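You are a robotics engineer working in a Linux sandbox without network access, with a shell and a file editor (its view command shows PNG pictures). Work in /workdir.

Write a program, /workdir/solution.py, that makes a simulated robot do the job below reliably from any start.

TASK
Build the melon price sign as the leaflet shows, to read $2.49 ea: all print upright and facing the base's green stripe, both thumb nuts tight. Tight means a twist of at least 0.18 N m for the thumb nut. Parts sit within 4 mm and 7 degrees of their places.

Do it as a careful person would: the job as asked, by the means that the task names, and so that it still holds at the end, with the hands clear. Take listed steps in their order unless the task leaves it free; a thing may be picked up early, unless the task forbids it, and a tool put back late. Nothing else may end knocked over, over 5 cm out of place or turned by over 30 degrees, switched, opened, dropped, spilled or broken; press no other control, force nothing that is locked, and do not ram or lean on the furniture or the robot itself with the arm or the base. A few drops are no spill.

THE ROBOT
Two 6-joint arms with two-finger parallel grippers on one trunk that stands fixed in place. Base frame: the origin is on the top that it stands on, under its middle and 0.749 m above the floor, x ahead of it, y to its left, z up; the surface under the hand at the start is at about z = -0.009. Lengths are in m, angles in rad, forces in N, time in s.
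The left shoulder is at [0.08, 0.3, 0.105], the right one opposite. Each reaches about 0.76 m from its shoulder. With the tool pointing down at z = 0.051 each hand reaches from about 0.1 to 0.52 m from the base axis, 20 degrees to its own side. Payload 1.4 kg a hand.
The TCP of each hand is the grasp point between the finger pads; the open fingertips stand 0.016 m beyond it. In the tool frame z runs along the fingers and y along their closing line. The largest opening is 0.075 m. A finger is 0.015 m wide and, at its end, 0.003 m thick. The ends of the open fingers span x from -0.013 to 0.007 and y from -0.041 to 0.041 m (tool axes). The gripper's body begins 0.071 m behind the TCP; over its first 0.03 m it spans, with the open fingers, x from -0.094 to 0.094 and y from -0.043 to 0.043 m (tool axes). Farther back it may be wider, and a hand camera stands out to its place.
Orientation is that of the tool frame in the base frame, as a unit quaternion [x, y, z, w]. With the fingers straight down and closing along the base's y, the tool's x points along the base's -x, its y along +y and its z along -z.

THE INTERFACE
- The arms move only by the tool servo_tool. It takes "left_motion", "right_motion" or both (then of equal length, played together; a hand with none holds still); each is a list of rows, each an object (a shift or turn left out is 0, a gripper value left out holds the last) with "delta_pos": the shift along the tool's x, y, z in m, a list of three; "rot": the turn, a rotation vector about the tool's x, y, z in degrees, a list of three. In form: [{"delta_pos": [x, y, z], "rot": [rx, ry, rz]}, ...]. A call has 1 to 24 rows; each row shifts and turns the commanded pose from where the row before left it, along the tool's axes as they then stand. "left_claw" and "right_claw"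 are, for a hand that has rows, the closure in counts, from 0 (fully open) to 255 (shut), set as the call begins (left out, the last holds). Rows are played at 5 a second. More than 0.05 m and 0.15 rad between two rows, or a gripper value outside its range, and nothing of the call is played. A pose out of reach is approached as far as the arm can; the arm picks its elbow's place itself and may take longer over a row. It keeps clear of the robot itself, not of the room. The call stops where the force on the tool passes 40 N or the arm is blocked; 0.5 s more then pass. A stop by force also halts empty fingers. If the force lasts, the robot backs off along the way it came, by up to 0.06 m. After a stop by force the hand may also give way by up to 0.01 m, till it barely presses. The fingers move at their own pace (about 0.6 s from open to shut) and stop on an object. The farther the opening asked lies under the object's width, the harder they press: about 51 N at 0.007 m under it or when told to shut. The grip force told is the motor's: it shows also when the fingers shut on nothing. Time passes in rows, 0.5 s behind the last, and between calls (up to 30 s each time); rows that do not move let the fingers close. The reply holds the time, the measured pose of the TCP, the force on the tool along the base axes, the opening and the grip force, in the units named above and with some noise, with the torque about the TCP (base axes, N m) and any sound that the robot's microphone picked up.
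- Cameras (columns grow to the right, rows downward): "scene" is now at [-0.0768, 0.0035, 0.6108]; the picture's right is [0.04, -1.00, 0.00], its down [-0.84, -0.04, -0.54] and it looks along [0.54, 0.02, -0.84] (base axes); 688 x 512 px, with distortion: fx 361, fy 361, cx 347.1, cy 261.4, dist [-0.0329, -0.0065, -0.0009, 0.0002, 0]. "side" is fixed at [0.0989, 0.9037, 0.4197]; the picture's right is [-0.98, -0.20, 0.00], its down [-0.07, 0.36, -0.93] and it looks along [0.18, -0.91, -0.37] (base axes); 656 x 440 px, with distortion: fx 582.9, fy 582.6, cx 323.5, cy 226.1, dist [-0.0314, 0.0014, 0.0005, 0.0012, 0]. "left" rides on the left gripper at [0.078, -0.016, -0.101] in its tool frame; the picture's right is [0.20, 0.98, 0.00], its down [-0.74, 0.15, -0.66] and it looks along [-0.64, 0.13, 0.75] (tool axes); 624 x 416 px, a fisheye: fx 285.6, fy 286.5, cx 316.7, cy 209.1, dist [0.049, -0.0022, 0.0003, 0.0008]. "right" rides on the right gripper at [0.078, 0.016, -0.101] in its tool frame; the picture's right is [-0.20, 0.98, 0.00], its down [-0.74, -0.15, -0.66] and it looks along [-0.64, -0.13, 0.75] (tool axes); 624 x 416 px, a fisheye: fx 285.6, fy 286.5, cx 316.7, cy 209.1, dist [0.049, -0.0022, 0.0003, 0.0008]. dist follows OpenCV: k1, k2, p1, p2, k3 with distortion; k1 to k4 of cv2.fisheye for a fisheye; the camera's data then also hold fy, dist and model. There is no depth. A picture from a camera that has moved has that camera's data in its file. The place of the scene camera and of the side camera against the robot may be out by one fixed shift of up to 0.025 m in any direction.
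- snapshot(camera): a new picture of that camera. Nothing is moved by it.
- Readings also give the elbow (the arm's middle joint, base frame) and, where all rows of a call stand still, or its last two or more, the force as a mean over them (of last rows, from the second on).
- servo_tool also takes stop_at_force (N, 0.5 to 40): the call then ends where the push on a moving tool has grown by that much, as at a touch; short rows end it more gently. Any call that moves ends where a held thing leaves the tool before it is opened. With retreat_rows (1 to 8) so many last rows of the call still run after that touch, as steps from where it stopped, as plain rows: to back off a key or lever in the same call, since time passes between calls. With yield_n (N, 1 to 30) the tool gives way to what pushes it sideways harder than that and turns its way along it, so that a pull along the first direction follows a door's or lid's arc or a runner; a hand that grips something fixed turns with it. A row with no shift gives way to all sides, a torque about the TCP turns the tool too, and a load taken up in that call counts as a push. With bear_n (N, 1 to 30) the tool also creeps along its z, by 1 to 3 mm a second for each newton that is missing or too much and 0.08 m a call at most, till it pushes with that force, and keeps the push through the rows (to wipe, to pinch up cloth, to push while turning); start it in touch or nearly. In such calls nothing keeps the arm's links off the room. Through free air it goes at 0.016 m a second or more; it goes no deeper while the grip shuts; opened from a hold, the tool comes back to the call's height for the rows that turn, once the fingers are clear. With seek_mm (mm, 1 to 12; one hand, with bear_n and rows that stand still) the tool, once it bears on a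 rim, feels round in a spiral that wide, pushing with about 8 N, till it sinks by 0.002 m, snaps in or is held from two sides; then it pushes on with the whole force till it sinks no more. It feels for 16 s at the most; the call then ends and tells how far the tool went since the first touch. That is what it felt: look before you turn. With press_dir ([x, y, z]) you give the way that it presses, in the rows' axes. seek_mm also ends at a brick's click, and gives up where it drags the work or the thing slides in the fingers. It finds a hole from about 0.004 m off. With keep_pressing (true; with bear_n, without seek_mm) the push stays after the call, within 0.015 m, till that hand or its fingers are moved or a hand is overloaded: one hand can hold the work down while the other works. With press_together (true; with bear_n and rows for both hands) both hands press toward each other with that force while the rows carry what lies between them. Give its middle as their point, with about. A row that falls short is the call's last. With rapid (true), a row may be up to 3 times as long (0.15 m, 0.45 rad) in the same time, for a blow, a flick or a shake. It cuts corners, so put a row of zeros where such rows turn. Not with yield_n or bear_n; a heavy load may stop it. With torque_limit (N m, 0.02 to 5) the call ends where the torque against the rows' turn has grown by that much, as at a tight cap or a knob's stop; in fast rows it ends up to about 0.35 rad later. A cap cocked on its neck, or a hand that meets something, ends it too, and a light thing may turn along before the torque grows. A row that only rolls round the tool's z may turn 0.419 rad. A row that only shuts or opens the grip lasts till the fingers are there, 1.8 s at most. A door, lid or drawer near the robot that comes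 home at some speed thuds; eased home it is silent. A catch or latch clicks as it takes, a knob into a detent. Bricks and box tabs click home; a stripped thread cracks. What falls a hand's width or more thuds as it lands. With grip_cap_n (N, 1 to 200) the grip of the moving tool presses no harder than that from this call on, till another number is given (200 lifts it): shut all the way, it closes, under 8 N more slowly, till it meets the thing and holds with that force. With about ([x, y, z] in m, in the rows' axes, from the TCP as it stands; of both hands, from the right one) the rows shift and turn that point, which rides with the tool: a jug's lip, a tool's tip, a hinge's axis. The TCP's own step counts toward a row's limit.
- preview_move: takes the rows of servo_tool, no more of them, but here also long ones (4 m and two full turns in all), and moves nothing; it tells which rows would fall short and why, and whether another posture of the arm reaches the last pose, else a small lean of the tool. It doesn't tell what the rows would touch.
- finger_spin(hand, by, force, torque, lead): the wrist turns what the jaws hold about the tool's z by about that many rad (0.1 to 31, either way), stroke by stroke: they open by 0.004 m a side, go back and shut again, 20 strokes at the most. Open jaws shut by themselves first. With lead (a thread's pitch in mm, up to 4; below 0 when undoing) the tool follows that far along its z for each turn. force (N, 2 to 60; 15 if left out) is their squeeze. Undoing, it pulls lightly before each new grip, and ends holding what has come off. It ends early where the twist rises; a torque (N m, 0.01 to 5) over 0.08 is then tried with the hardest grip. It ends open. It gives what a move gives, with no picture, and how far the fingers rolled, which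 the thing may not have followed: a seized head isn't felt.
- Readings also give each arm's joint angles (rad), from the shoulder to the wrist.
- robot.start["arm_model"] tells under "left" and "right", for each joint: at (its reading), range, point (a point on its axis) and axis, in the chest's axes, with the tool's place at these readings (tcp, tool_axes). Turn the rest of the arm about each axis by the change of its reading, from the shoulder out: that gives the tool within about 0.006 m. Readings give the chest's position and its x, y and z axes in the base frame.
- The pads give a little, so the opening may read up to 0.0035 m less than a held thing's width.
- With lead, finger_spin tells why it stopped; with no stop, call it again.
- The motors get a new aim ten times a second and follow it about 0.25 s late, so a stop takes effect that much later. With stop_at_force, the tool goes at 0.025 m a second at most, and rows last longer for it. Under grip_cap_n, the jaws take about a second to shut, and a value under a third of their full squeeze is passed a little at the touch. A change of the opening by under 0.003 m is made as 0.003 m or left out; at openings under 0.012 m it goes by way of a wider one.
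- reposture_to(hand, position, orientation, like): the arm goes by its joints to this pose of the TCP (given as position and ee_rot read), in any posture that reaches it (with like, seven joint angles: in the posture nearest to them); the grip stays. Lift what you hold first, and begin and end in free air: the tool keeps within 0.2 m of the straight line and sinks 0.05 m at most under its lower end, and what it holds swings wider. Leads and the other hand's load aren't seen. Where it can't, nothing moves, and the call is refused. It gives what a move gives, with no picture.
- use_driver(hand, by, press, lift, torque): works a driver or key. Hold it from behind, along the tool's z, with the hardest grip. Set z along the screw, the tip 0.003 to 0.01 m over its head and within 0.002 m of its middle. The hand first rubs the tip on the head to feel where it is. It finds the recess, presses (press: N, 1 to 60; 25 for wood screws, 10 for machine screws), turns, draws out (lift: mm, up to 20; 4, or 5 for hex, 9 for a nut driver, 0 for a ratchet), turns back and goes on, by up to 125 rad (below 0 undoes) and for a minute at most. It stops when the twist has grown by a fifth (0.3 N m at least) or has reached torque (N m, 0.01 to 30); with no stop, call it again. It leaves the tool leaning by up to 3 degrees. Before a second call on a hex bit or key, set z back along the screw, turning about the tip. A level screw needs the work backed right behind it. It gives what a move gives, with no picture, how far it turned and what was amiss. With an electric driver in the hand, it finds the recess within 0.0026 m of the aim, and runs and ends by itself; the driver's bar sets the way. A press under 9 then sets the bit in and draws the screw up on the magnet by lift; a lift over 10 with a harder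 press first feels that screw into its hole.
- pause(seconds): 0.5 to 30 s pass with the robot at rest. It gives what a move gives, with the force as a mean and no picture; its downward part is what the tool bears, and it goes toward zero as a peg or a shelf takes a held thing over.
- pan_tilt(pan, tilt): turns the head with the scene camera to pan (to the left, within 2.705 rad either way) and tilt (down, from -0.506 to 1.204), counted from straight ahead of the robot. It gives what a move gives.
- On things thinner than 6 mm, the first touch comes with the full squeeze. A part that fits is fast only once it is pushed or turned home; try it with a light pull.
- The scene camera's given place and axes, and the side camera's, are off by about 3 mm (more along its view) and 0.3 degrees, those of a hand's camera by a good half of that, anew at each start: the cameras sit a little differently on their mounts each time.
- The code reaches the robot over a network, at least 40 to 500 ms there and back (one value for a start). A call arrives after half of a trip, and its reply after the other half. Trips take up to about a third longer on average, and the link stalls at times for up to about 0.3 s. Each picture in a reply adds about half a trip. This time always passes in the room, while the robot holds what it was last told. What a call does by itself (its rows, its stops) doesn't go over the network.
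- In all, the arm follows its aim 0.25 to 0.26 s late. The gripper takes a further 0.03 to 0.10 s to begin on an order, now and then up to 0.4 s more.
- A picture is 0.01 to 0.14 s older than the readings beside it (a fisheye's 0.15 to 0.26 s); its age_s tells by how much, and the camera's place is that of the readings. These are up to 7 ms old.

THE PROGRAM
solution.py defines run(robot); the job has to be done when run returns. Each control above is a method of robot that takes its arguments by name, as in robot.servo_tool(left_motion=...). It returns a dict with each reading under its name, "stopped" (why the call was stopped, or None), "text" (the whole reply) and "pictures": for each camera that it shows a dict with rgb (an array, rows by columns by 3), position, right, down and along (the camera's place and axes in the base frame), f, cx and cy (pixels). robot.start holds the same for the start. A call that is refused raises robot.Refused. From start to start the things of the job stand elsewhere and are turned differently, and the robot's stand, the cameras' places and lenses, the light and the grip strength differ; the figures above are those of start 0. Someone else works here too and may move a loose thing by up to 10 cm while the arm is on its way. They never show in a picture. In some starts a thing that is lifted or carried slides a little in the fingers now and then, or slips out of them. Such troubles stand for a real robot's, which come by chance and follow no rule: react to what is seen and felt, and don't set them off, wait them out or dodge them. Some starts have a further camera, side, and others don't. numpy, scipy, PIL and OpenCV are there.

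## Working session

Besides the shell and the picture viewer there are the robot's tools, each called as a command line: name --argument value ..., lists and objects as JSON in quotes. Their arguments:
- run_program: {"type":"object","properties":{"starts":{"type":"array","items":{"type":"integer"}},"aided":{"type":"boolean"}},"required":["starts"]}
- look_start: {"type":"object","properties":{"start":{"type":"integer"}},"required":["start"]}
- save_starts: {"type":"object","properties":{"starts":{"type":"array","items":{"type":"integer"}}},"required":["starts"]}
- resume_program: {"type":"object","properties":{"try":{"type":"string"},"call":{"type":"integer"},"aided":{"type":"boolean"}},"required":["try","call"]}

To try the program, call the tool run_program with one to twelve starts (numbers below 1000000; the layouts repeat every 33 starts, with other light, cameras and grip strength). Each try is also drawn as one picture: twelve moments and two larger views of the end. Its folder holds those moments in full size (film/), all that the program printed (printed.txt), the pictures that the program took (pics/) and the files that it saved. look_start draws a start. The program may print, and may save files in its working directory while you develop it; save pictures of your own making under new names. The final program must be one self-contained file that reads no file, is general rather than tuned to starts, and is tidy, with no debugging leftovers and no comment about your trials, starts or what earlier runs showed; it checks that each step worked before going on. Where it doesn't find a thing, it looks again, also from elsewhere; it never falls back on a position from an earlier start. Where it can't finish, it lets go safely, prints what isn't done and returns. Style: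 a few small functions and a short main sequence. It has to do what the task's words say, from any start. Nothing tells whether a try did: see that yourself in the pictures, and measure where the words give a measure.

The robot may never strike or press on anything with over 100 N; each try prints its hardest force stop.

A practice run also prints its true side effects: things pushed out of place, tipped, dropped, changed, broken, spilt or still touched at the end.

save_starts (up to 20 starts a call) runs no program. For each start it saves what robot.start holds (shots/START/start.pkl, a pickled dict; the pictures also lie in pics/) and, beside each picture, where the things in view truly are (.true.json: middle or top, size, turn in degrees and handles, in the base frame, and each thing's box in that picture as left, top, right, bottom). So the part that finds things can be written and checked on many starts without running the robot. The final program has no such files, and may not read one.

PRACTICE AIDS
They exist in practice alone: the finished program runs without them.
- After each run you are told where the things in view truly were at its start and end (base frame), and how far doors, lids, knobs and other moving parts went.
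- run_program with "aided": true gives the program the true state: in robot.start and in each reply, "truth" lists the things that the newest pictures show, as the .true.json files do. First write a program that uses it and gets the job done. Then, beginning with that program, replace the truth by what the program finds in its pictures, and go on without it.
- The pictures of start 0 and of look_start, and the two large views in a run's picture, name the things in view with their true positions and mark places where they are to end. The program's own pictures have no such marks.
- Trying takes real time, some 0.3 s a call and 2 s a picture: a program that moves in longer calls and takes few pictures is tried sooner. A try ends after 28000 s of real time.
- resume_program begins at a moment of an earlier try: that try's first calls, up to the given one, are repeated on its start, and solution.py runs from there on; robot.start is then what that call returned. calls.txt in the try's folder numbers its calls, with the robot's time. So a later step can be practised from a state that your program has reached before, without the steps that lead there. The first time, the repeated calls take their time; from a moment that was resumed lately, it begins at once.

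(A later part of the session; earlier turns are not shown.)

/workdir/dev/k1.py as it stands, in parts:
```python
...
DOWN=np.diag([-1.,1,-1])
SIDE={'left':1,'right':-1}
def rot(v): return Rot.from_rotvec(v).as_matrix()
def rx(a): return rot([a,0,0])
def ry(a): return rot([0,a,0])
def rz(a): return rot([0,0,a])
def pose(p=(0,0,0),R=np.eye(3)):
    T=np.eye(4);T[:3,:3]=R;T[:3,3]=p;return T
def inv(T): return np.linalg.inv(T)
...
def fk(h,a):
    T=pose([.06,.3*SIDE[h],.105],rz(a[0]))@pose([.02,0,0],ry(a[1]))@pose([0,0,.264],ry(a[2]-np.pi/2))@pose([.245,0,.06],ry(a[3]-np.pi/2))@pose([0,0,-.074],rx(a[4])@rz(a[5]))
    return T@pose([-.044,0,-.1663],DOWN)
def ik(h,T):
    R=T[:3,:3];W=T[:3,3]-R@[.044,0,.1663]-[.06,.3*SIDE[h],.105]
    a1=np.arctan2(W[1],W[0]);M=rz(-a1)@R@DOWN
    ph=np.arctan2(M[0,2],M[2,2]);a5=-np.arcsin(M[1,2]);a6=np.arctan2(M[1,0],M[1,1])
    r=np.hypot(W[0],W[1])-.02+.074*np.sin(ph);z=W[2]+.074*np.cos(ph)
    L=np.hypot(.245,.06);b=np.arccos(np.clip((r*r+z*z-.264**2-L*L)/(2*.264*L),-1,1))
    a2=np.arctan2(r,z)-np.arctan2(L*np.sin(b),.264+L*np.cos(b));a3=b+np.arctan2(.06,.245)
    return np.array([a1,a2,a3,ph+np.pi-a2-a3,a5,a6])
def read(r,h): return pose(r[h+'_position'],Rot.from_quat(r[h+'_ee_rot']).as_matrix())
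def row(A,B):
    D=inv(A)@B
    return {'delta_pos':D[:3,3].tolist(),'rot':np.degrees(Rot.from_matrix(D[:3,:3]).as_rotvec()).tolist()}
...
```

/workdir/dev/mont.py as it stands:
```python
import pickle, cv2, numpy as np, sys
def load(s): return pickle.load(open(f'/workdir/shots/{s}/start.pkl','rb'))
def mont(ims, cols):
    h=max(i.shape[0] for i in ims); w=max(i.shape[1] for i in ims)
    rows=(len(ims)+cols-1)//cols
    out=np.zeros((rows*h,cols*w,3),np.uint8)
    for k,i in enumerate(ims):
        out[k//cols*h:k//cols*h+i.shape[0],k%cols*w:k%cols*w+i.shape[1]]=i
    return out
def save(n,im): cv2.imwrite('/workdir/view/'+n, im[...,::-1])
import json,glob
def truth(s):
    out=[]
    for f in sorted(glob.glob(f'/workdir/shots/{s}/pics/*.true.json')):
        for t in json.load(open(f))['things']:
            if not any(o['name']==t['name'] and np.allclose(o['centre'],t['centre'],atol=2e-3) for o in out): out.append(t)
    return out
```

View /workdir/view/a.png

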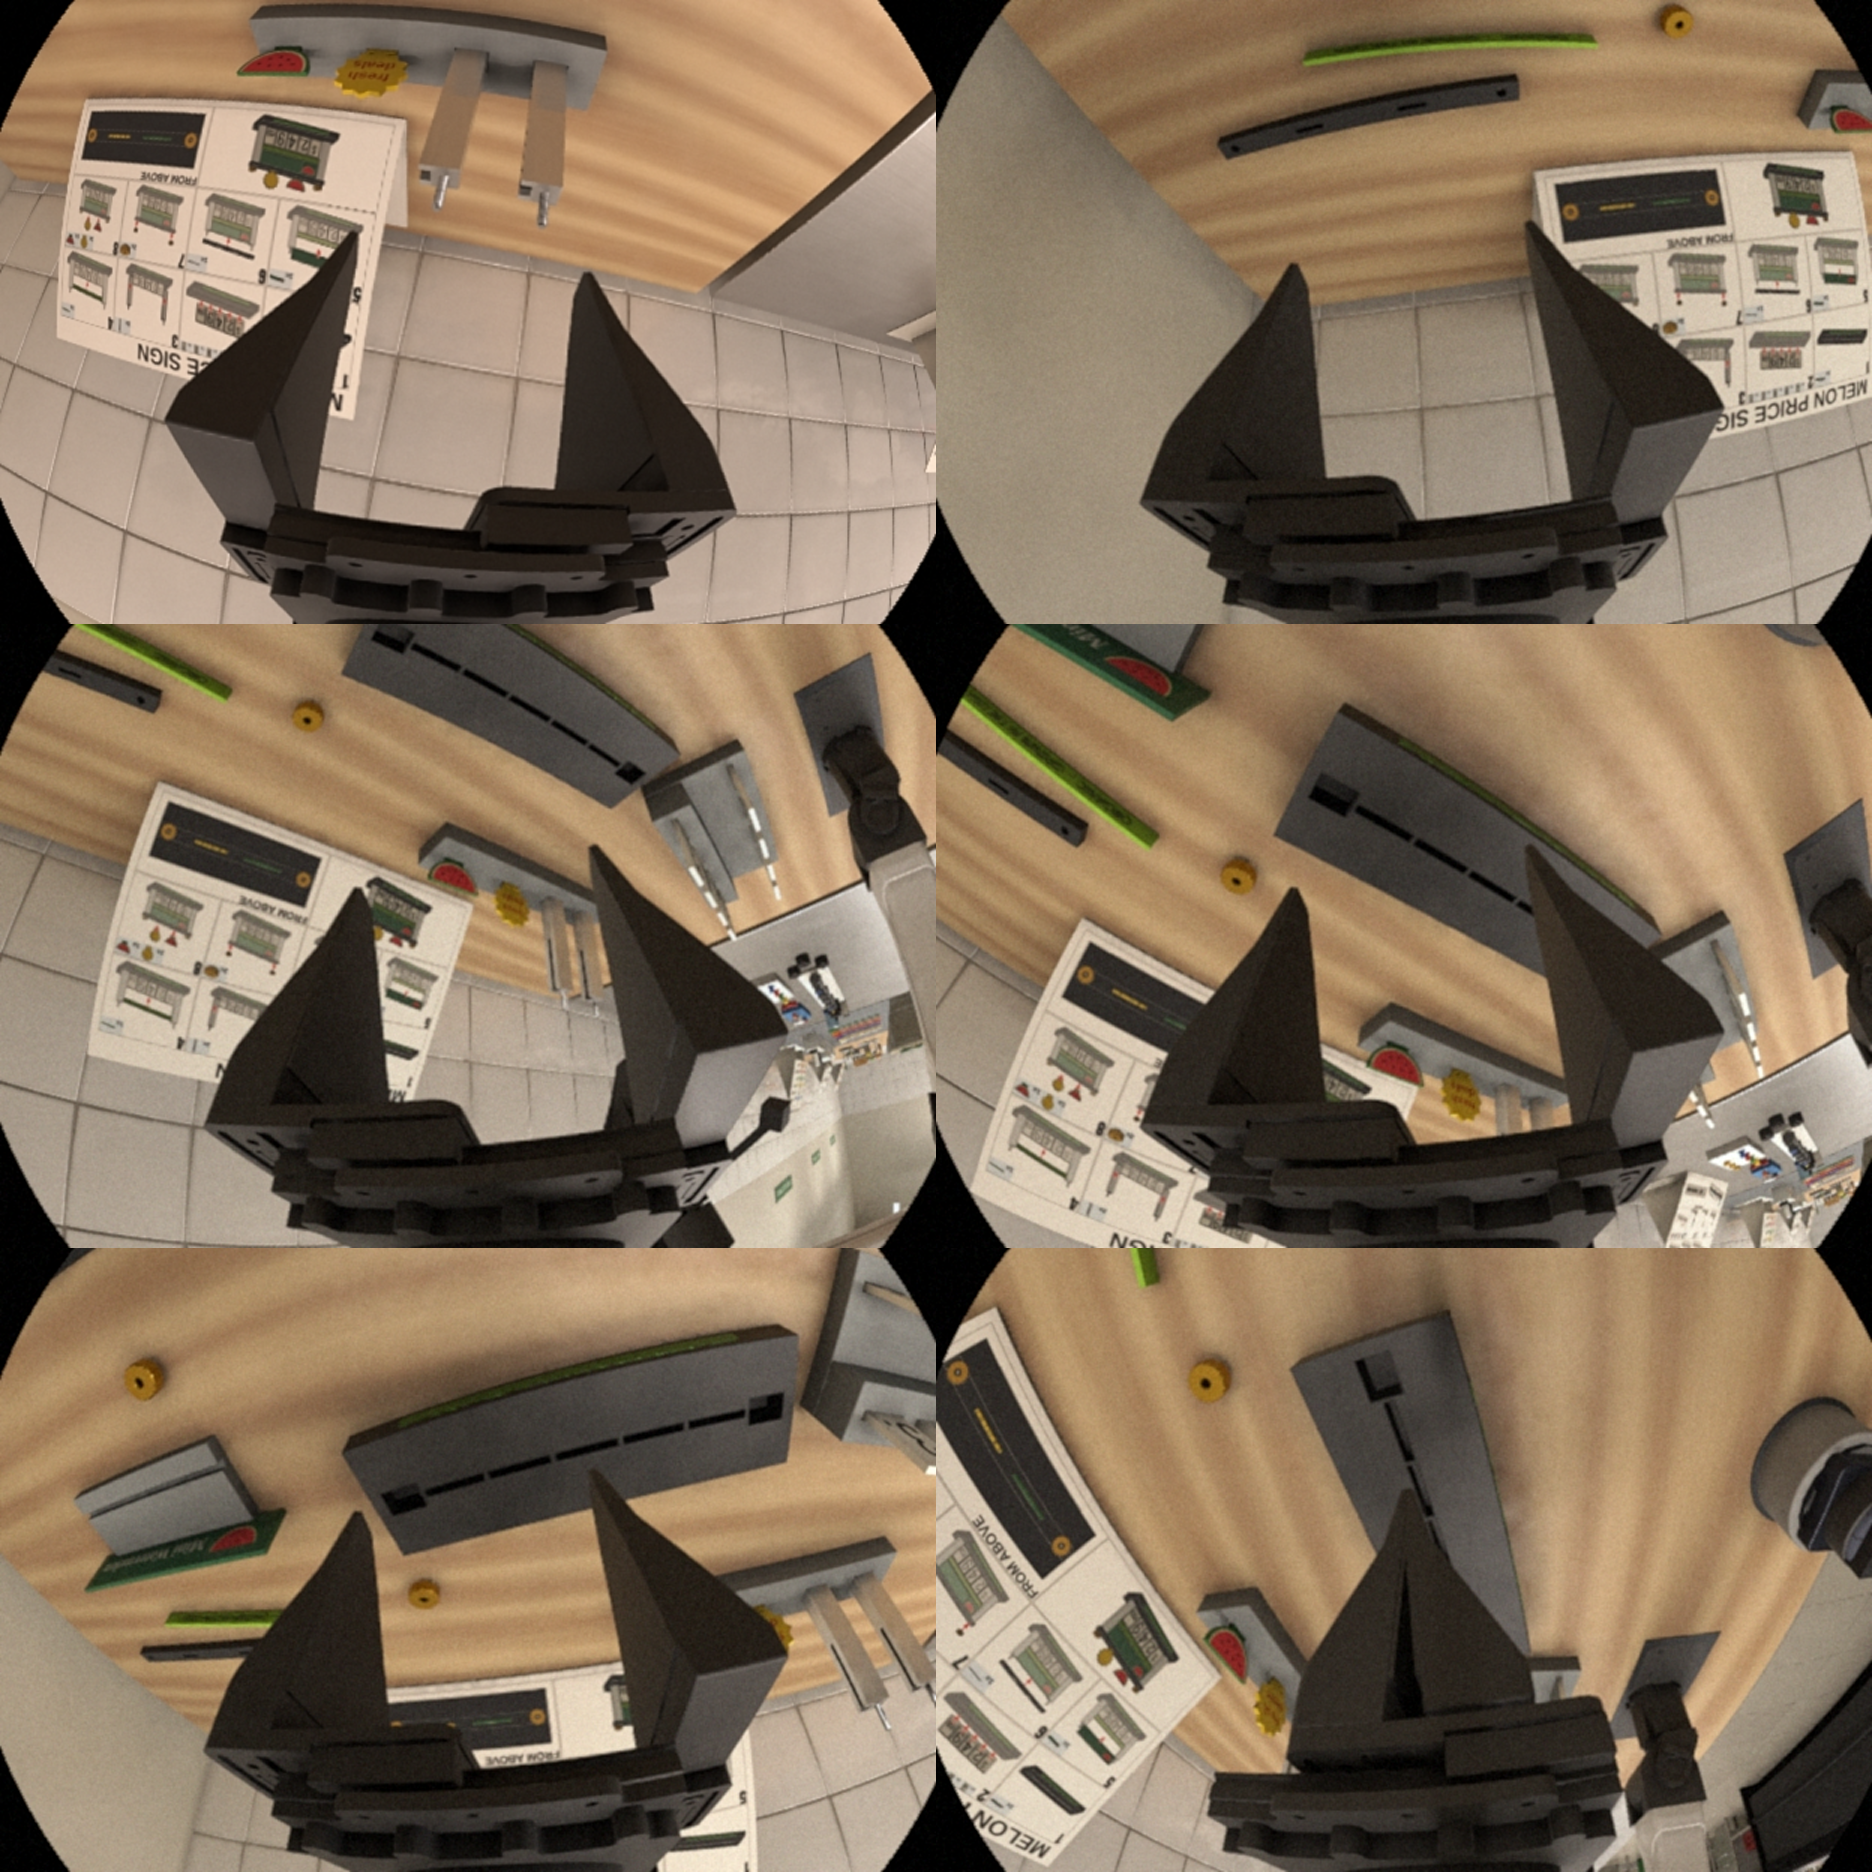

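```bash
cd /workdir; cat >> dev/mont.py <<'E'
def proj(p,X):
    X=np.atleast_2d(X);R=np.array([p['right'],p['down'],p['along']]);c=(X-p['position'])@R.T;k=p['dist']
    if p['model']=='fisheye':
        r=np.hypot(c[:,0],c[:,1])+1e-12;t=np.arctan2(r,c[:,2]);s=t*(1+k[0]*t**2+k[1]*t**4+k[2]*t**6+k[3]*t**8)/r;x,y=c[:,0]*s,c[:,1]*s
    else:
        a,b=c[:,0]/c[:,2],c[:,1]/c[:,2];r=a*a+b*b;s=1+k[0]*r+k[1]*r*r
        x=a*s+2*k[2]*a*b+k[3]*(r+2*a*a);y=b*s+k[2]*(r+2*b*b)+2*k[3]*a*b
    return np.c_[p['f']*x+p['cx'],p['fy']*y+p['cy']]
E
python3 -c "
import sys; sys.path.insert(0,'dev')
from mont import *
ims=[]
for s in(8,27,35,22,10,1):
    d=load(s);p=d['pictures']['side'];u=proj(p,np.array(d['left_position'])+[0,0,.09])[0]
    im=cv2.getRectSubPix(p['rgb'],(300,300),tuple(u));im=(255*(im/255.)**.6).astype(np.uint8)
    ims.append(cv2.resize(im,None,fx=2,fy=2,interpolation=cv2.INTER_CUBIC))
save('a.png',mont(ims,3))
"
```

```text
(no output)
```

View /workdir/view/a.png

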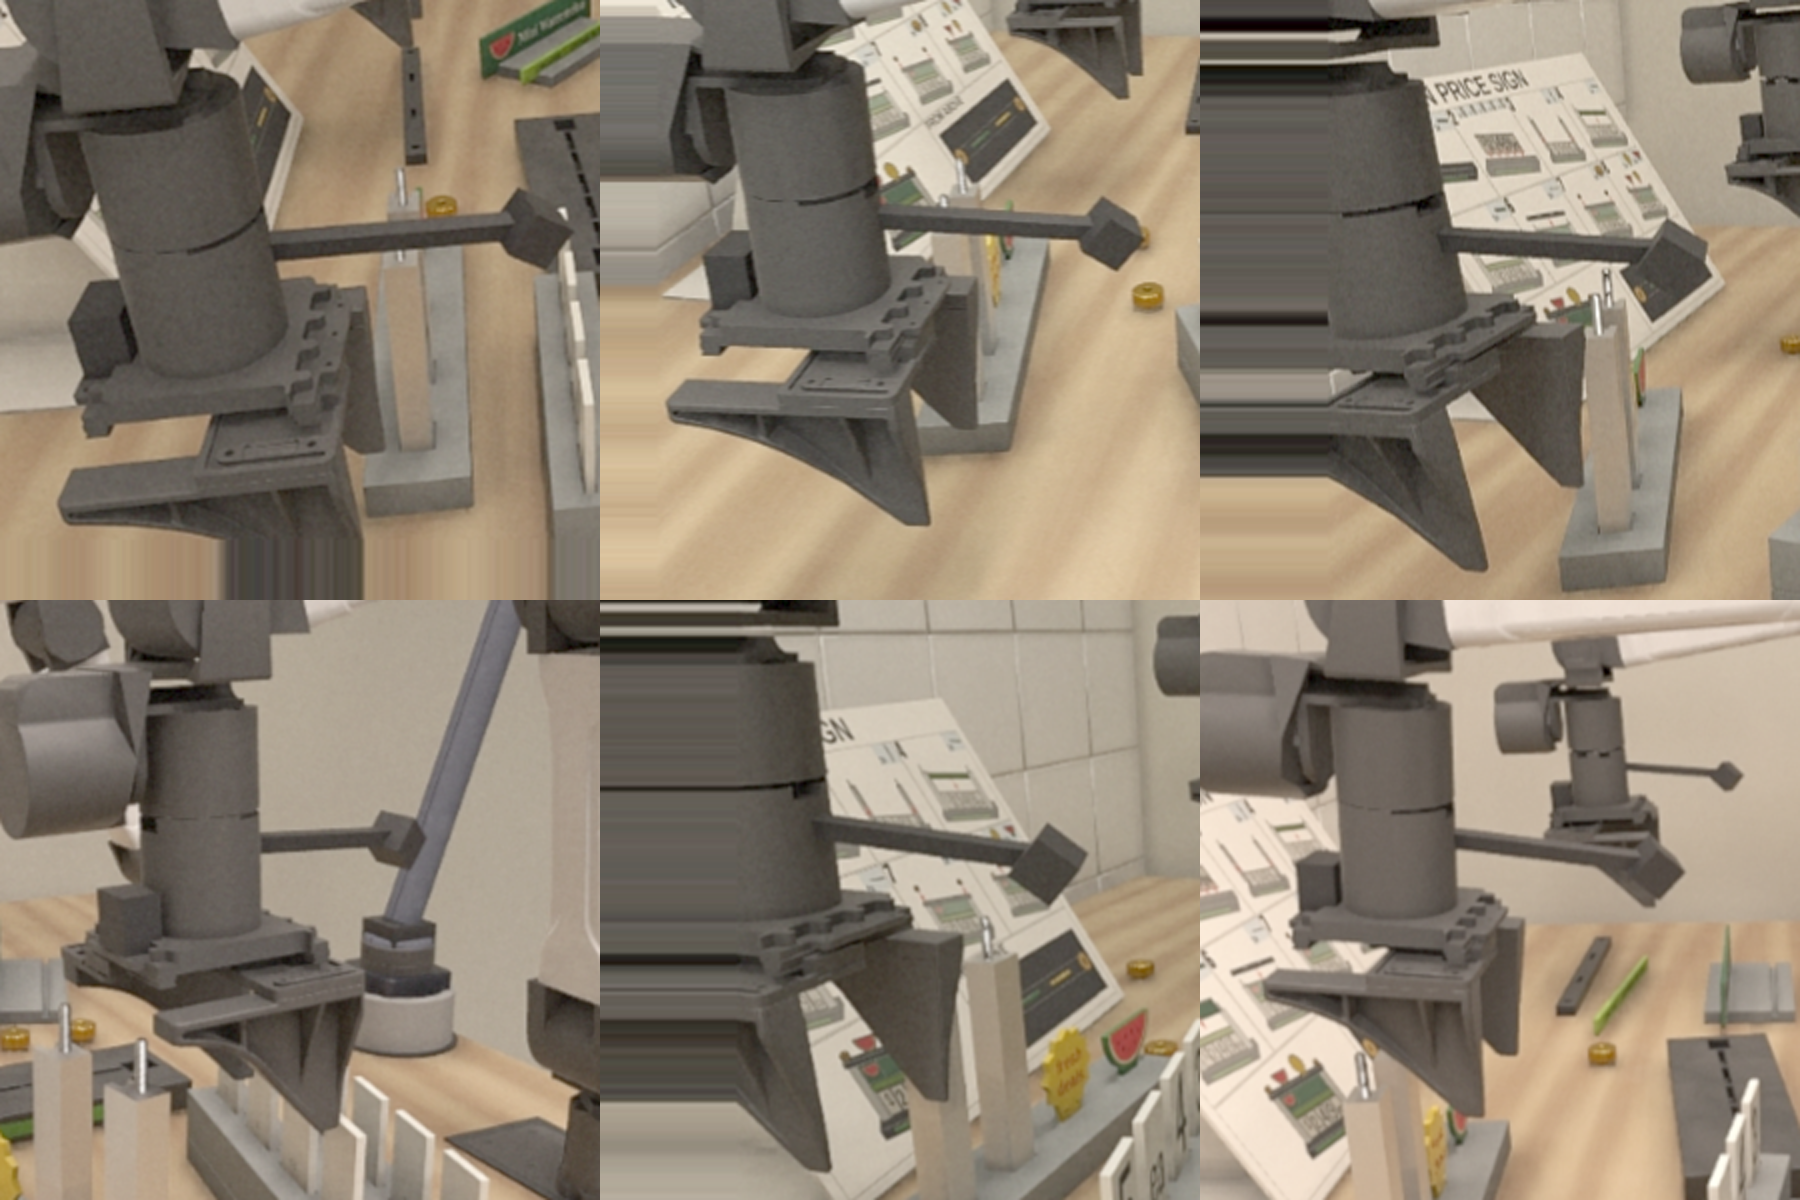

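```bash
cd /workdir; python3 -c "
import sys; sys.path.insert(0,'dev')
from mont import *
for s in range(40):
  T=truth(s)
  for t in T:
    if t['name'] in('leaflet','post holder','tile holder','panel holder'):
      a=np.radians(t['yaw']);R=np.array([[np.cos(a),np.sin(a)],[-np.sin(a),np.cos(a)]])
      print(s,t['name'],t['centre'],t['size'],t['yaw'],t['tilt'],t['foot_top_z'])
      if t['name']!='leaflet':
       print('    ',[(o['name'],(R@(np.array(o['centre'])-t['centre'])[:2]*1000).round(1).tolist(),round(o['foot_top_z'][0]-t['foot_top_z'][0],3)) for o in T if {'post holder':('post' in o['name'] or 'topper' in o['name']),'tile holder':'tile' in o['name'],'panel holder':'panel' in o['name']}[t['name']] and o is not t])
"
cat > dev/p2.py <<'E'
LO=np.array([-2.5,-1.5,.08,-1.5,-1.5,-2.03]);HI=np.array([2.5,2.0,3.0,1.52,1.5,2.03])
def frames(h,a):
    T1=pose([.06,.3*SIDE[h],.105],rz(a[0]))@pose([.02,0,0],ry(a[1]));T2=T1@pose([0,0,.264],ry(a[2]-np.pi/2));T3=T2@pose([.245,0,.06],ry(a[3]-np.pi/2))
    return T1,T2,T3,T3@pose([0,0,-.074],rx(a[4])@rz(a[5]))@pose([-.044,0,-.1663],DOWN)
F=[(0,.002,.011,.007),(-.003,.004,0,.01),(-.007,.007,-.014,.013),(-.008,.01,-.03,.014),(-.028,.01,-.03,.014),(-.01,.016,-.052,.02),(-.04,.016,-.052,.02),(-.075,.016,-.06,.02)]
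HAND=np.array([(x,s*(y+g),z,r) for x,y,z,r in F for s in(1,-1) for g in (0,.0375)]+[(x,y,-.085,.027) for x in(-.022,-.07) for y in(-.022,.022)]+[(-.044,0,z,.035) for z in(-.12,-.16,-.2)]+[(.084,0,-.108,.034),(.04,0,-.115,.02)])
def spheres(h,a):
    T1,T2,T3,T4=frames(h,a)
    out=[]
    for T,S in((T2,np.array([(x,0,.06,.045) for x in(0,.06,.12,.18,.245)])),(T3,np.array([(.06,0,-.074,.045)])),(T4,HAND)):
        out.append(np.c_[S[:,:3]@T[:3,:3].T+T[:3,3],S[:,3]])
    return np.vstack(out)
def run(robot):
    rng=np.random.default_rng(1)
    tr=robot.start['truth']
    def tp(t): return pose(t['centre'],rz(np.radians(t['yaw'])))
    by={t['name']:t for t in tr}
    boxes=[(inv(tp(t)),np.array(t['size'])/2) for t in tr]
    boxes+=[(inv(pose([0,0,-.09])),np.array([2,2,.1])),(inv(pose([.75,0,.1])),np.array([.17,.5,.3])),(inv(pose([-.05,0,.3])),np.array([.1,.06,.4]))]
    boxes+=[(inv(pose([.05,y,.1])),np.array([.06,.05,.15])) for y in(.3,-.3)]
    def clear(h,a):
        S=spheres(h,a)
        d=min((np.linalg.norm(np.maximum(abs(S[:,:3]@B[:3,:3].T+B[:3,3])-s,0),axis=1)-S[:,3]).min() for B,s in boxes)
        T1=inv(frames(h,a)[0]@pose([0,0,.13]));S=S[6:]
        return min(d,(np.linalg.norm(np.maximum(abs(S[:,:3]@T1[:3,:3].T+T1[:3,3])-[.035,.04,.15],0),axis=1)-S[:,3]).min())
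    cmd={h:read(robot.start,h) for h in SIDE};log=[]
    def go(h,a,**kw):
        a0=ik(h,cmd[h]);n=1
        while True:
            Ts=[cmd[h]]+[fk(h,a0+(a-a0)*(i+1)/n) for i in range(n)]
            rows=[row(A,B) for A,B in zip(Ts,Ts[1:])]
            if max(np.linalg.norm(r['delta_pos']) for r in rows)<.04 and max(np.linalg.norm(r['rot']) for r in rows)<8: break
            n+=1
        rows+=[{'delta_pos':[0,0,0]}]*2
        for i in range(0,len(rows),24):
            r=robot.servo_tool(**{h+'_motion':rows[i:i+24]},**kw)
            if r['stopped']: print(r['stopped'])
        cmd[h]=Ts[-1];r.pop('truth',0)
        return r
    HOME=np.array([0,-.3,1.3,1.45,0,0])
    for h in SIDE: go(h,np.array([ik(h,cmd[h])[0],.1,1.2,1.45,0,0]));go(h,HOME)
    jobs={'left':['sign base']*10+['dollar tile']*3+['four tile']*3+['grooved post']*5+['star topper']*4+['melon topper']*4,
          'right':['sign base']*22+['name panel']*4+['origin strip']*4+['cross bar']*5+['thumb nut']*4}
    for h in SIDE:
        C=pose([.078,-.016*SIDE[h],-.101]);cur=HOME
        for name in jobs[h]:
            t=by[name];best=None;cnt=0
            for k in range(6000):
                X=(tp(t)@[rng.uniform(-.25,.25)*t['size'][0],0,.06 if 'post' in name else 0,1])[:3]
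                R=rot(np.r_[rng.normal(0,.5,2),0])@rz(rng.uniform(-3.1,3.1))@DOWN
                d=rng.uniform(.15,.28 if name=='sign base' else .19)
                v=np.array([-.42,.15*SIDE[h],.89])
                T=pose(X-R@(C[:3,3]+d*v),R);a=ik(h,T)
                if (a<LO).any() or (a>HI).any() or not np.allclose(fk(h,a),T,atol=1e-4) or clear(h,a)<.022: continue
                if all(clear(h,cur+(a-cur)*u)>.02 for u in np.linspace(0,1,14)): best=[a];break
                if all(clear(h,HOME+(a-HOME)*u)>.02 for u in np.linspace(0,1,14)) and all(clear(h,HOME+(cur-HOME)*u)>.02 for u in np.linspace(0,1,14)): best=[HOME,a];break
            if not best: print('none',name);continue
            claw=int(rng.choice([0,0,0,100,170,230,255]))
            for a in best: prev=cur;r=go(h,a,**{h+'_claw':claw});cur=a
            log.append(dict(h=h,name=name,cmd=a,prev=prev,r=r,pic=robot.snapshot(camera=h)['pictures'][h]))
        up=cur.copy();up[1]-=.3;up[2]-=.1;go(h,up);go(h,HOME)
    pickle.dump((tr,log),open('log.pkl','wb'))
E
cat dev/k1.py dev/p2.py > solution.py
```

```text
1 panel holder [0.296, -0.281, 0.006] [0.17, 0.09, 0.014] -86.0 0 [-0.001, 0.013]
     [('name panel', [0.7, 25.0], 0.004)]
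6 post holder [0.408, 0.184, 0.005] [0.28, 0.06, 0.024] -96.0 0 [-0.007, 0.017]
     [('grooved post', [-101.5, -0.6], 0.005), ('grooved post', [-42.2, -0.4], 0.005), ('melon topper', [110.5, 0.6], 0.015), ('star topper', [28.2, -0.1], 0.015)]
12 leaflet [0.625, -0.283, 0.127] [0.42, 0.193, 0.265] -100.0 0 [-0.005, 0.26]
13 panel holder [0.505, -0.419, 0.006] [0.17, 0.09, 0.014] -65.0 0 [-0.001, 0.013]
     [('name panel', [-0.2, 25.5], 0.004)]
14 tile holder [0.202, 0.09, 0.021] [0.22, 0.11, 0.05] -70.0 0 [-0.004, 0.046]
     [('nine tile', [-80.7, -34.5], 0.006), ('dollar tile', [-26.6, -35.0], 0.006), ('two tile', [81.9, -35.1], 0.006), ('each tile', [-26.6, 35.2], 0.038), ('four tile', [27.5, 34.7], 0.038)]
16 leaflet [0.605, -0.284, 0.127] [0.42, 0.193, 0.265] -92.0 0 [-0.005, 0.26]
18 leaflet [0.642, -0.262, 0.128] [0.42, 0.193, 0.265] -92.0 0 [-0.005, 0.261]
32 leaflet [0.559, -0.086, 0.129] [0.42, 0.193, 0.265] -89.0 0 [-0.004, 0.262]
34 panel holder [0.296, -0.281, -0.002] [0.17, 0.09, 0.014] -86.0 0 [-0.009, 0.005]
     [('name panel', [0.7, 25.0], 0.004)]
39 post holder [0.408, 0.184, 0.002] [0.28, 0.06, 0.024] -96.0 0 [-0.01, 0.014]
     [('grooved post', [-101.5, -0.6], 0.005), ('grooved post', [-42.2, -0.4], 0.005), ('melon topper', [110.5, 0.6], 0.015), ('star topper', [28.2, -0.1], 0.015)]
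```

run_program --starts '[6,8,20,31]' --aided true

```text
start 6: the program ran to its end; ended at 297 s after 143 calls; force stops 0; side effects: none; picture: runs/005_start6/film.png
truly, at the start (base frame, m): sign base middle [0.257, -0.052, 0.005], turned 93.0 degrees; nine tile middle [0.162, 0.329, 0.033], turned -88.0 degrees; dollar tile middle [0.163, 0.276, 0.033], turned -88.0 degrees; two tile middle [0.166, 0.168, 0.033], turned -88.0 degrees; each tile middle [0.233, 0.277, 0.065], turned -88.0 degrees; four tile middle [0.235, 0.223, 0.065], turned -88.0 degrees; grooved post middle [0.418, 0.285, 0.081], turned -96.0 degrees; grooved post middle [0.412, 0.226, 0.081], turned -96.0 degrees; origin strip middle [0.166, -0.395, 0.01], turned -88.0 degrees; name panel middle [0.216, -0.394, 0.02], turned -88.0 degrees; cross bar middle [0.341, -0.417, -0.001], turned 86.0 degrees; melon topper middle [0.397, 0.074, 0.03], turned -96.0 degrees; star topper middle [0.405, 0.156, 0.041], turned -96.0 degrees; thumb nut middle [0.427, -0.116, 0.0], turned 128.0 degrees; thumb nut middle [0.114, -0.147, 0.0], turned -100.0 degrees; post holder middle [0.408, 0.184, 0.005], turned -96.0 degrees
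truly, at the end (base frame, m): sign base middle [0.257, -0.052, 0.005], turned 93.0 degrees; nine tile middle [0.162, 0.329, 0.033], turned -88.0 degrees; dollar tile middle [0.163, 0.276, 0.033], turned -88.0 degrees; two tile middle [0.166, 0.168, 0.033], turned -88.0 degrees; each tile middle [0.233, 0.277, 0.065], turned -88.0 degrees; four tile middle [0.235, 0.223, 0.065], turned -88.0 degrees; grooved post middle [0.418, 0.285, 0.081], turned -96.0 degrees; grooved post middle [0.412, 0.226, 0.081], turned -96.0 degrees; origin strip middle [0.166, -0.395, 0.01], turned -88.0 degrees; name panel middle [0.216, -0.394, 0.02], turned -88.0 degrees; cross bar middle [0.341, -0.417, -0.001], turned 86.0 degrees; melon topper middle [0.397, 0.074, 0.03], turned -96.0 degrees; star topper middle [0.405, 0.156, 0.041], turned -96.0 degrees; thumb nut middle [0.427, -0.116, 0.0], turned 128.0 degrees; thumb nut middle [0.114, -0.147, 0.0], turned -100.0 degrees; five tile middle [0.232, 0.331, 0.065], turned -88.0 degrees
none dollar tile
none dollar tile
none dollar tile
none four tile
none star topper
none star topper
none star topper
none star topper

start 8: the program ran to its end; ended at 295 s after 147 calls; force stops 0; side effects: none; picture: runs/005_start8/film.png
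truly, at the start (base frame, m): sign base middle [0.257, -0.149, 0.005], turned -87.0 degrees; nine tile middle [0.222, 0.219, 0.033], turned -91.0 degrees; dollar tile middle [0.221, 0.165, 0.033], turned -91.0 degrees; two tile middle [0.219, 0.057, 0.033], turned -91.0 degrees; each tile middle [0.291, 0.164, 0.065], turned -91.0 degrees; four tile middle [0.29, 0.11, 0.065], turned -91.0 degrees; grooved post middle [0.384, 0.15, 0.081], turned -89.0 degrees; grooved post middle [0.385, 0.09, 0.081], turned -89.0 degrees; origin strip middle [0.23, -0.484, 0.01], turned -127.0 degrees; name panel middle [0.27, -0.514, 0.02], turned -127.0 degrees; cross bar middle [0.406, -0.38, -0.001], turned -87.0 degrees; melon topper middle [0.388, -0.062, 0.03], turned -89.0 degrees; star topper middle [0.386, 0.02, 0.041], turned -89.0 degrees; thumb nut middle [0.375, -0.147, 0.0], turned 75.0 degrees; thumb nut middle [0.118, -0.124, 0.0], turned -83.0 degrees; five tile middle [0.292, 0.218, 0.065], turned -91.0 degrees
truly, at the end (base frame, m): sign base middle [0.257, -0.149, 0.005], turned -87.0 degrees; nine tile middle [0.222, 0.219, 0.033], turned -91.0 degrees; dollar tile middle [0.221, 0.165, 0.033], turned -91.0 degrees; two tile middle [0.219, 0.057, 0.033], turned -91.0 degrees; each tile middle [0.291, 0.164, 0.065], turned -91.0 degrees; four tile middle [0.29, 0.11, 0.065], turned -91.0 degrees; grooved post middle [0.384, 0.15, 0.081], turned -89.0 degrees; grooved post middle [0.385, 0.09, 0.081], turned -89.0 degrees; origin strip middle [0.23, -0.484, 0.01], turned -127.0 degrees; name panel middle [0.27, -0.514, 0.02], turned -127.0 degrees; cross bar middle [0.406, -0.38, -0.001], turned -87.0 degrees; melon topper middle [0.388, -0.062, 0.03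], turned -89.0 degrees; star topper middle [0.386, 0.02, 0.041], turned -89.0 degrees; thumb nut middle [0.375, -0.147, 0.0], turned 75.0 degrees; thumb nut middle [0.118, -0.124, 0.0], turned -83.0 degrees; five tile middle [0.292, 0.218, 0.065], turned -91.0 degrees
none dollar tile
none star topper
none star topper
none star topper
none star topper

start 20: the program ran to its end; ended at 274 s after 147 calls; force stops 0; side effects: none; picture: runs/005_start20/film.png
truly, at the start (base frame, m): sign base middle [0.293, -0.047, 0.005], turned -104.0 degrees; nine tile middle [0.196, 0.352, 0.033], turned -77.0 degrees; dollar tile middle [0.208, 0.299, 0.033], turned -77.0 degrees; two tile middle [0.232, 0.194, 0.033], turned -77.0 degrees; each tile middle [0.276, 0.315, 0.065], turned -77.0 degrees; four tile middle [0.288, 0.262, 0.065], turned -77.0 degrees; grooved post middle [0.445, 0.318, 0.081], turned -88.0 degrees; grooved post middle [0.447, 0.258, 0.081], turned -88.0 degrees; origin strip middle [0.449, -0.247, 0.002], turned 104.0 degrees; name panel middle [0.259, -0.404, 0.021], turned -108.0 degrees; cross bar middle [0.364, -0.41, -0.001], turned -95.0 degrees; melon topper middle [0.451, 0.106, 0.03], turned -88.0 degrees; star topper middle [0.449, 0.188, 0.042], turned -88.0 degrees; thumb nut middle [0.158, 0.043, 0.001], turned -63.0 degrees; thumb nut middle [0.149, -0.102, 0.001], turned -176.0 degrees; three tile middle [0.3, 0.209, 0.065], turned -77.0 degrees
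truly, at the end (base frame, m): sign base middle [0.293, -0.047, 0.005], turned -104.0 degrees; nine tile middle [0.196, 0.352, 0.033], turned -77.0 degrees; dollar tile middle [0.208, 0.299, 0.033], turned -77.0 degrees; two tile middle [0.232, 0.194, 0.033], turned -77.0 degrees; each tile middle [0.276, 0.315, 0.065], turned -77.0 degrees; four tile middle [0.288, 0.262, 0.065], turned -77.0 degrees; grooved post middle [0.445, 0.318, 0.081], turned -88.0 degrees; grooved post middle [0.447, 0.258, 0.081], turned -88.0 degrees; origin strip middle [0.449, -0.247, 0.002], turned 104.0 degrees; name panel middle [0.259, -0.404, 0.021], turned -108.0 degrees; cross bar middle [0.364, -0.41, -0.001], turned -95.0 degrees; melon topper middle [0.451, 0.106, 0.03], turned -88.0 degrees; star topper middle [0.449, 0.188, 0.042], turned -88.0 degrees; thumb nut middle [0.158, 0.043, 0.001], turned -63.0 degrees; thumb nut middle [0.149, -0.102, 0.001], turned -176.0 degrees; five tile middle [0.265, 0.367, 0.065], turned -77.0 degrees
none dollar tile
none dollar tile
none dollar tile
none four tile
none four tile
none four tile
none star topper

start 31: the program ran to its end; ended at 285 s after 124 calls; force stops 0; side effects: none; picture: runs/005_start31/film.png
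truly, at the start (base frame, m): sign base middle [0.321, 0.078, 0.008], turned -93.0 degrees; nine tile middle [0.281, 0.459, 0.036], turned -96.0 degrees; dollar tile middle [0.275, 0.405, 0.036], turned -96.0 degrees; two tile middle [0.265, 0.297, 0.036], turned -96.0 degrees; each tile middle [0.345, 0.398, 0.068], turned -96.0 degrees; four tile middle [0.34, 0.344, 0.068], turned -96.0 degrees; grooved post middle [0.459, 0.433, 0.084], turned -78.0 degrees; grooved post middle [0.471, 0.374, 0.084], turned -78.0 degrees; origin strip middle [0.103, -0.029, 0.005], turned -72.0 degrees; name panel middle [0.324, -0.233, 0.024], turned -91.0 degrees; cross bar middle [0.431, -0.125, 0.002], turned 104.0 degrees; melon topper middle [0.503, 0.225, 0.033], turned -78.0 degrees; star topper middle [0.486, 0.305, 0.045], turned -78.0 degrees; thumb nut middle [0.13, 0.252, 0.004], turned 82.0 degrees; thumb nut middle [0.239, 0.198, 0.004], turned 8.0 degrees; three tile middle [0.334, 0.29, 0.068], turned -96.0 degrees
truly, at the end (base frame, m): sign base middle [0.321, 0.078, 0.008], turned -93.0 degrees; nine tile middle [0.281, 0.459, 0.036], turned -96.0 degrees; dollar tile middle [0.275, 0.405, 0.036], turned -96.0 degrees; two tile middle [0.265, 0.297, 0.036], turned -96.0 degrees; each tile middle [0.345, 0.398, 0.068], turned -96.0 degrees; four tile middle [0.34, 0.344, 0.068], turned -96.0 degrees; grooved post middle [0.459, 0.433, 0.084], turned -78.0 degrees; grooved post middle [0.471, 0.374, 0.084], turned -78.0 degrees; origin strip middle [0.103, -0.029, 0.005], turned -72.0 degrees; name panel middle [0.324, -0.233, 0.024], turned -91.0 degrees; cross bar middle [0.431, -0.125, 0.002], turned 104.0 degrees; melon topper middle [0.503, 0.225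, 0.033], turned -78.0 degrees; star topper middle [0.486, 0.305, 0.045], turned -78.0 degrees; thumb nut middle [0.13, 0.252, 0.004], turned 82.0 degrees; thumb nut middle [0.239, 0.198, 0.004], turned 8.0 degrees; three tile middle [0.334, 0.29, 0.068], turned -96.0 degrees
none dollar tile
none four tile
none four tile
none four tile
none grooved post
none grooved post
none grooved post
none grooved post
none grooved post
none star topper
none star topper
none star topper
none star topper
none melon topper
none melon topper
none melon topper
none melon topper
```

```bash
cd /workdir; ls -l --time-style=full-iso runs/005*/log.pkl; python3 -c "
import sys; sys.path.insert(0,'dev')
from mont import *
tr,L=pickle.load(open('runs/005_start8/log.pkl','rb'))
print([(i,l['name']) for i,l in enumerate(L)])
seen={};ims=[]
for i,l in enumerate(L):
    seen[l['name']]=seen.get(l['name'],0)+1
    if seen[l['name']]<=(3 if 'post' in l['name'] else 2 if 'bar' in l['name'] else 1): ims.append(l['pic']['rgb'])
save('a.png',mont(ims,3))
"
```

```text
-rw-r--r-- 1 agent agent 47666302 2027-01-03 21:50:51.114022727 +0000 runs/005_start20/log.pkl
-rw-r--r-- 1 agent agent 39852501 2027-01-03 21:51:09.986023629 +0000 runs/005_start31/log.pkl
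-rw-r--r-- 1 agent agent 46884752 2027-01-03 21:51:05.230023402 +0000 runs/005_start6/log.pkl
-rw-r--r-- 1 agent agent 49228594 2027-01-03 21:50:57.458023030 +0000 runs/005_start8/log.pkl
[(0, 'sign base'), (1, 'sign base'), (2, 'sign base'), (3, 'sign base'), (4, 'sign base'), (5, 'sign base'), (6, 'sign base'), (7, 'sign base'), (8, 'sign base'), (9, 'sign base'), (10, 'dollar tile'), (11, 'dollar tile'), (12, 'four tile'), (13, 'four tile'), (14, 'four tile'), (15, 'grooved post'), (16, 'grooved post'), (17, 'grooved post'), (18, 'grooved post'), (19, 'grooved post'), (20, 'melon topper'), (21, 'melon topper'), (22, 'melon topper'), (23, 'melon topper'), (24, 'sign base'), (25, 'sign base'), (26, 'sign base'), (27, 'sign base'), (28, 'sign base'), (29, 'sign base'), (30, 'sign base'), (31, 'sign base'), (32, 'sign base'), (33, 'sign base'), (34, 'sign base'), (35, 'sign base'), (36, 'sign base'), (37, 'sign base'), (38, 'sign base'), (39, 'sign base'), (40, 'sign base'), (41, 'sign base'), (42, 'sign base'), (43, 'sign base'), (44, 'sign base'), (45, 'sign base'), (46, 'name panel'), (47, 'name panel'), (48, 'name panel'), (49, 'name panel'), (50, 'origin strip'), (51, 'origin strip'), (52, 'origin strip'), (53, 'origin strip'), (54, 'cross bar'), (55, 'cross bar'), (56, 'cross bar'), (57, 'cross bar'), (58, 'cross bar'), (59, 'thumb nut'), (60, 'thumb nut'), (61, 'thumb nut'), (62, 'thumb nut')]
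```

View /workdir/view/a.png

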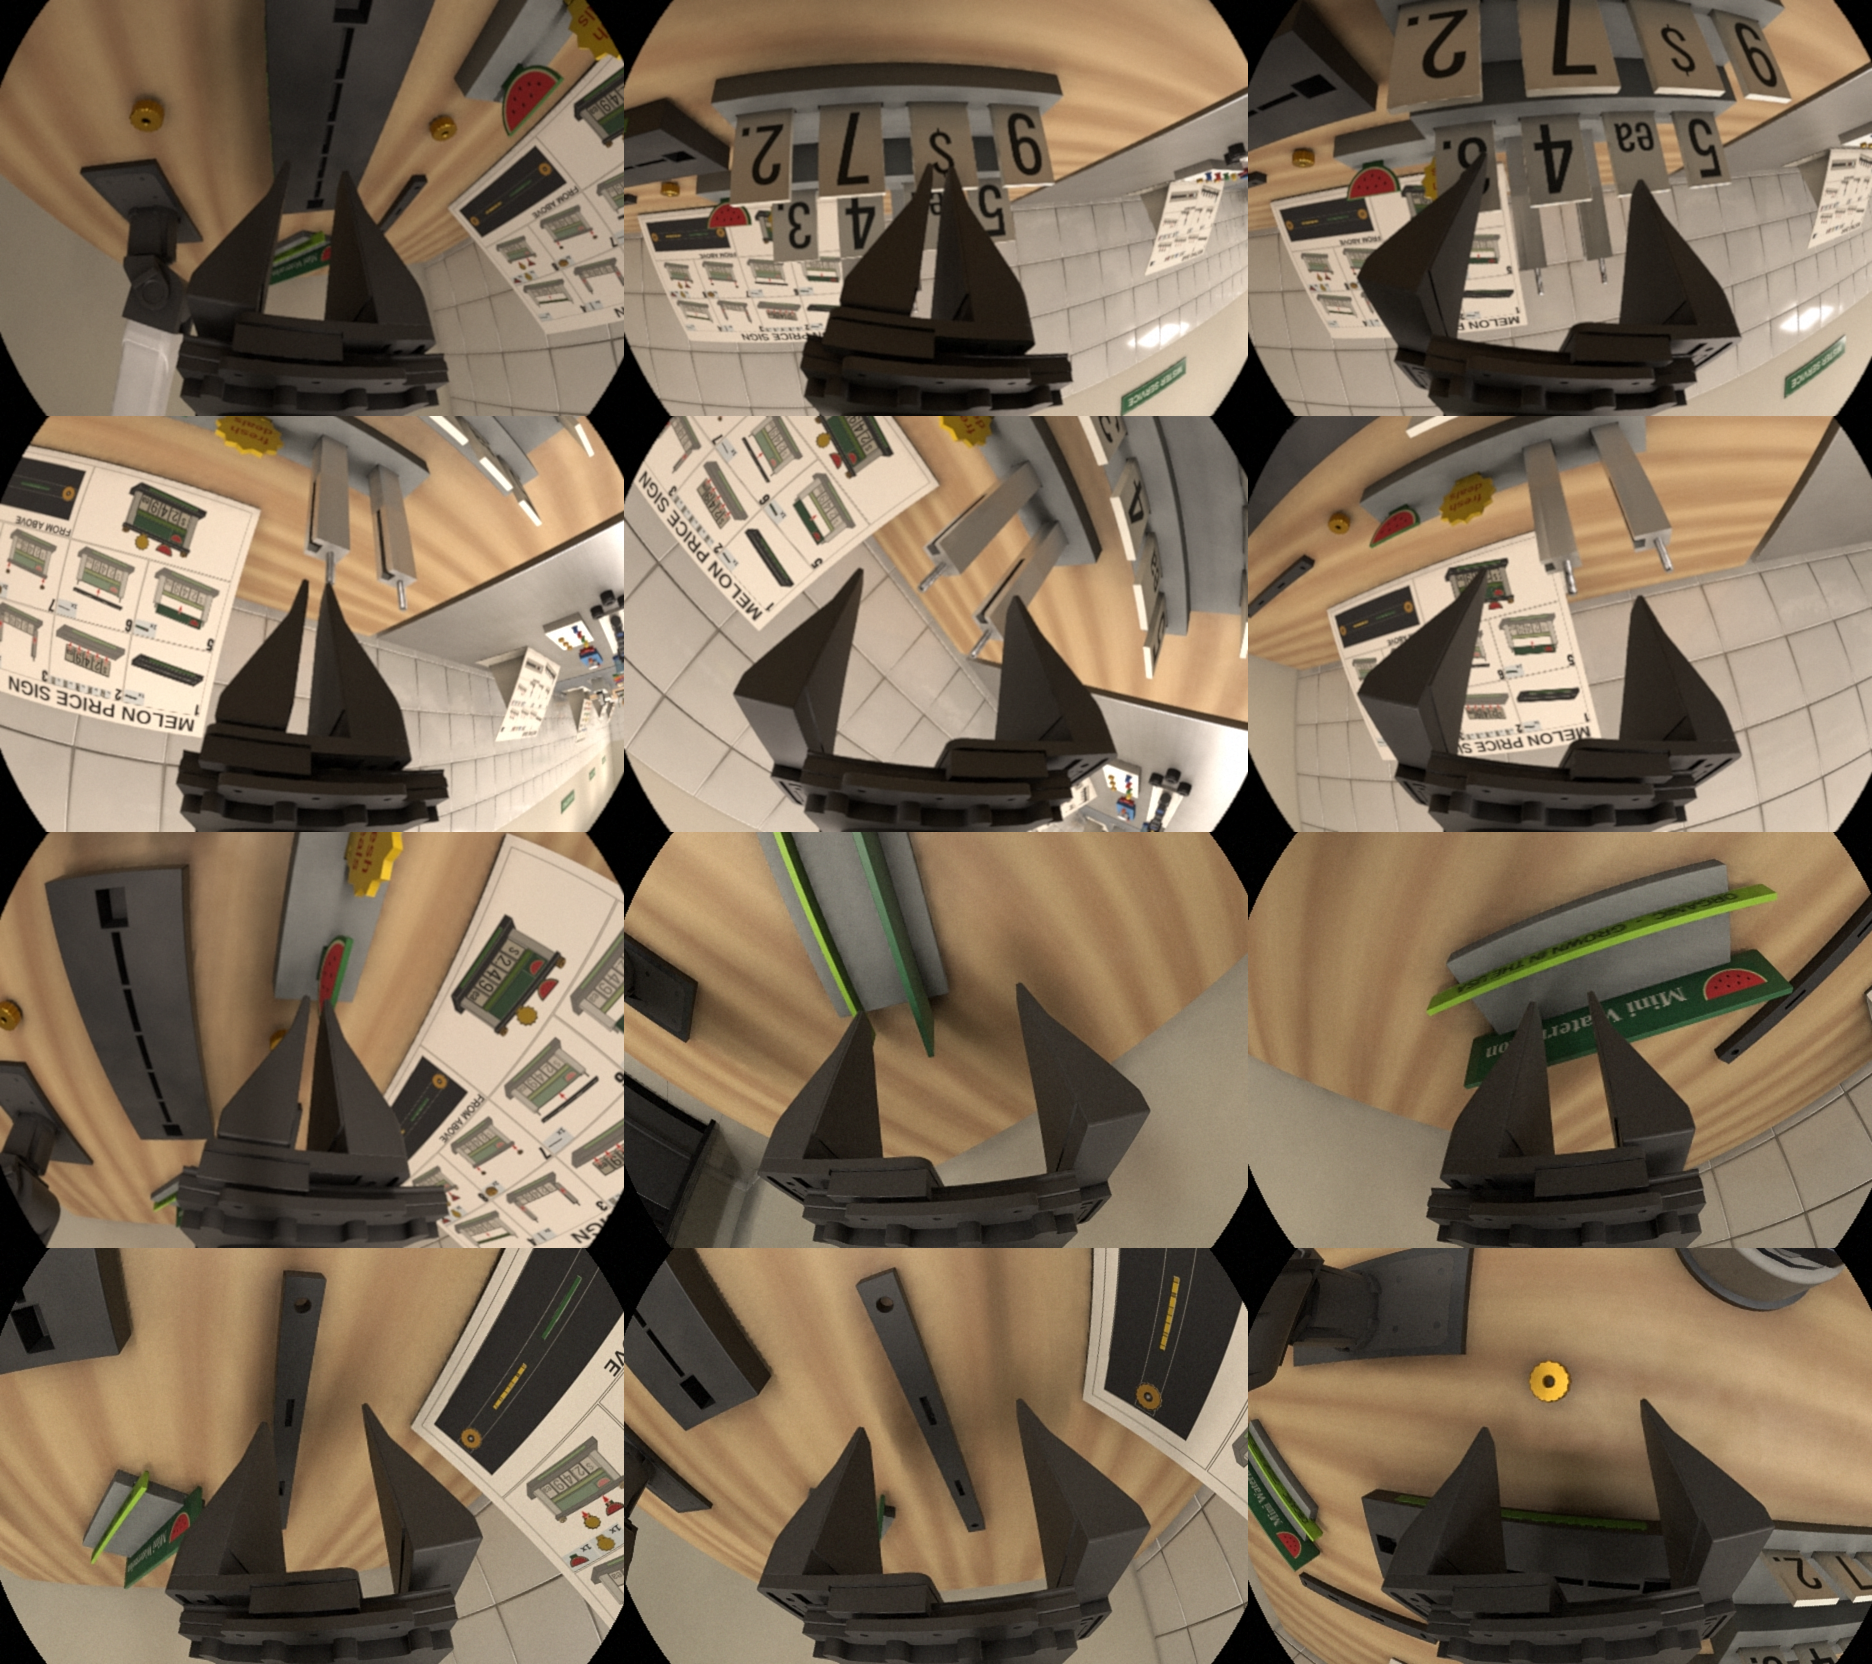

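```bash
cd /workdir; cat >> dev/mont.py <<'E'
def crop(im,x,y,w=120,k=5,g=.6):
    c=cv2.getRectSubPix(im,(w,w),(int(x)-.5,int(y)-.5));c=(255*(c/255.)**g).astype(np.uint8)
    return cv2.resize(c,None,fx=k,fy=k,interpolation=cv2.INTER_CUBIC)
E
python3 -c "
import sys; sys.path.insert(0,'dev')
from mont import *
tr,L=pickle.load(open('runs/005_start8/log.pkl','rb'))
I=lambda i:L[i]['pic']['rgb']
save('a.png',mont([crop(I(20),120,100),crop(I(16),325,130),crop(I(15),330,110),crop(I(54),300,70),crop(I(59),300,135,60,10),crop(I(0),530,95)],3))
print(I(20)[200,60:80].T);print(I(20)[125,110:135].T)
"
```

```text
[[152 155 158 158 158 157 161 163 162 164 163 164 166 162 163 162 161 161
  159 158]
 [117 120 124 123 122 122 127 129 128 132 132 132 132 128 129 128 128 129
  126 123]
 [ 82  84  86  85  85  84  88  89  89  92  91  92  93  90  92  91  90  91
   89  88]]
[[64 68 69 67 63 50 27 12  9  7  7  6  9 28 50 66 73 73 73 74 73 74 76 75
  74]
 [59 62 63 62 58 46 23  9  6  6  6  4  7 25 46 60 67 68 67 68 67 68 68 68
  67]
 [55 58 59 57 55 42 20  8  6  6  6  4  6 22 43 57 62 63 63 62 62 63 63 62
  62]]
```

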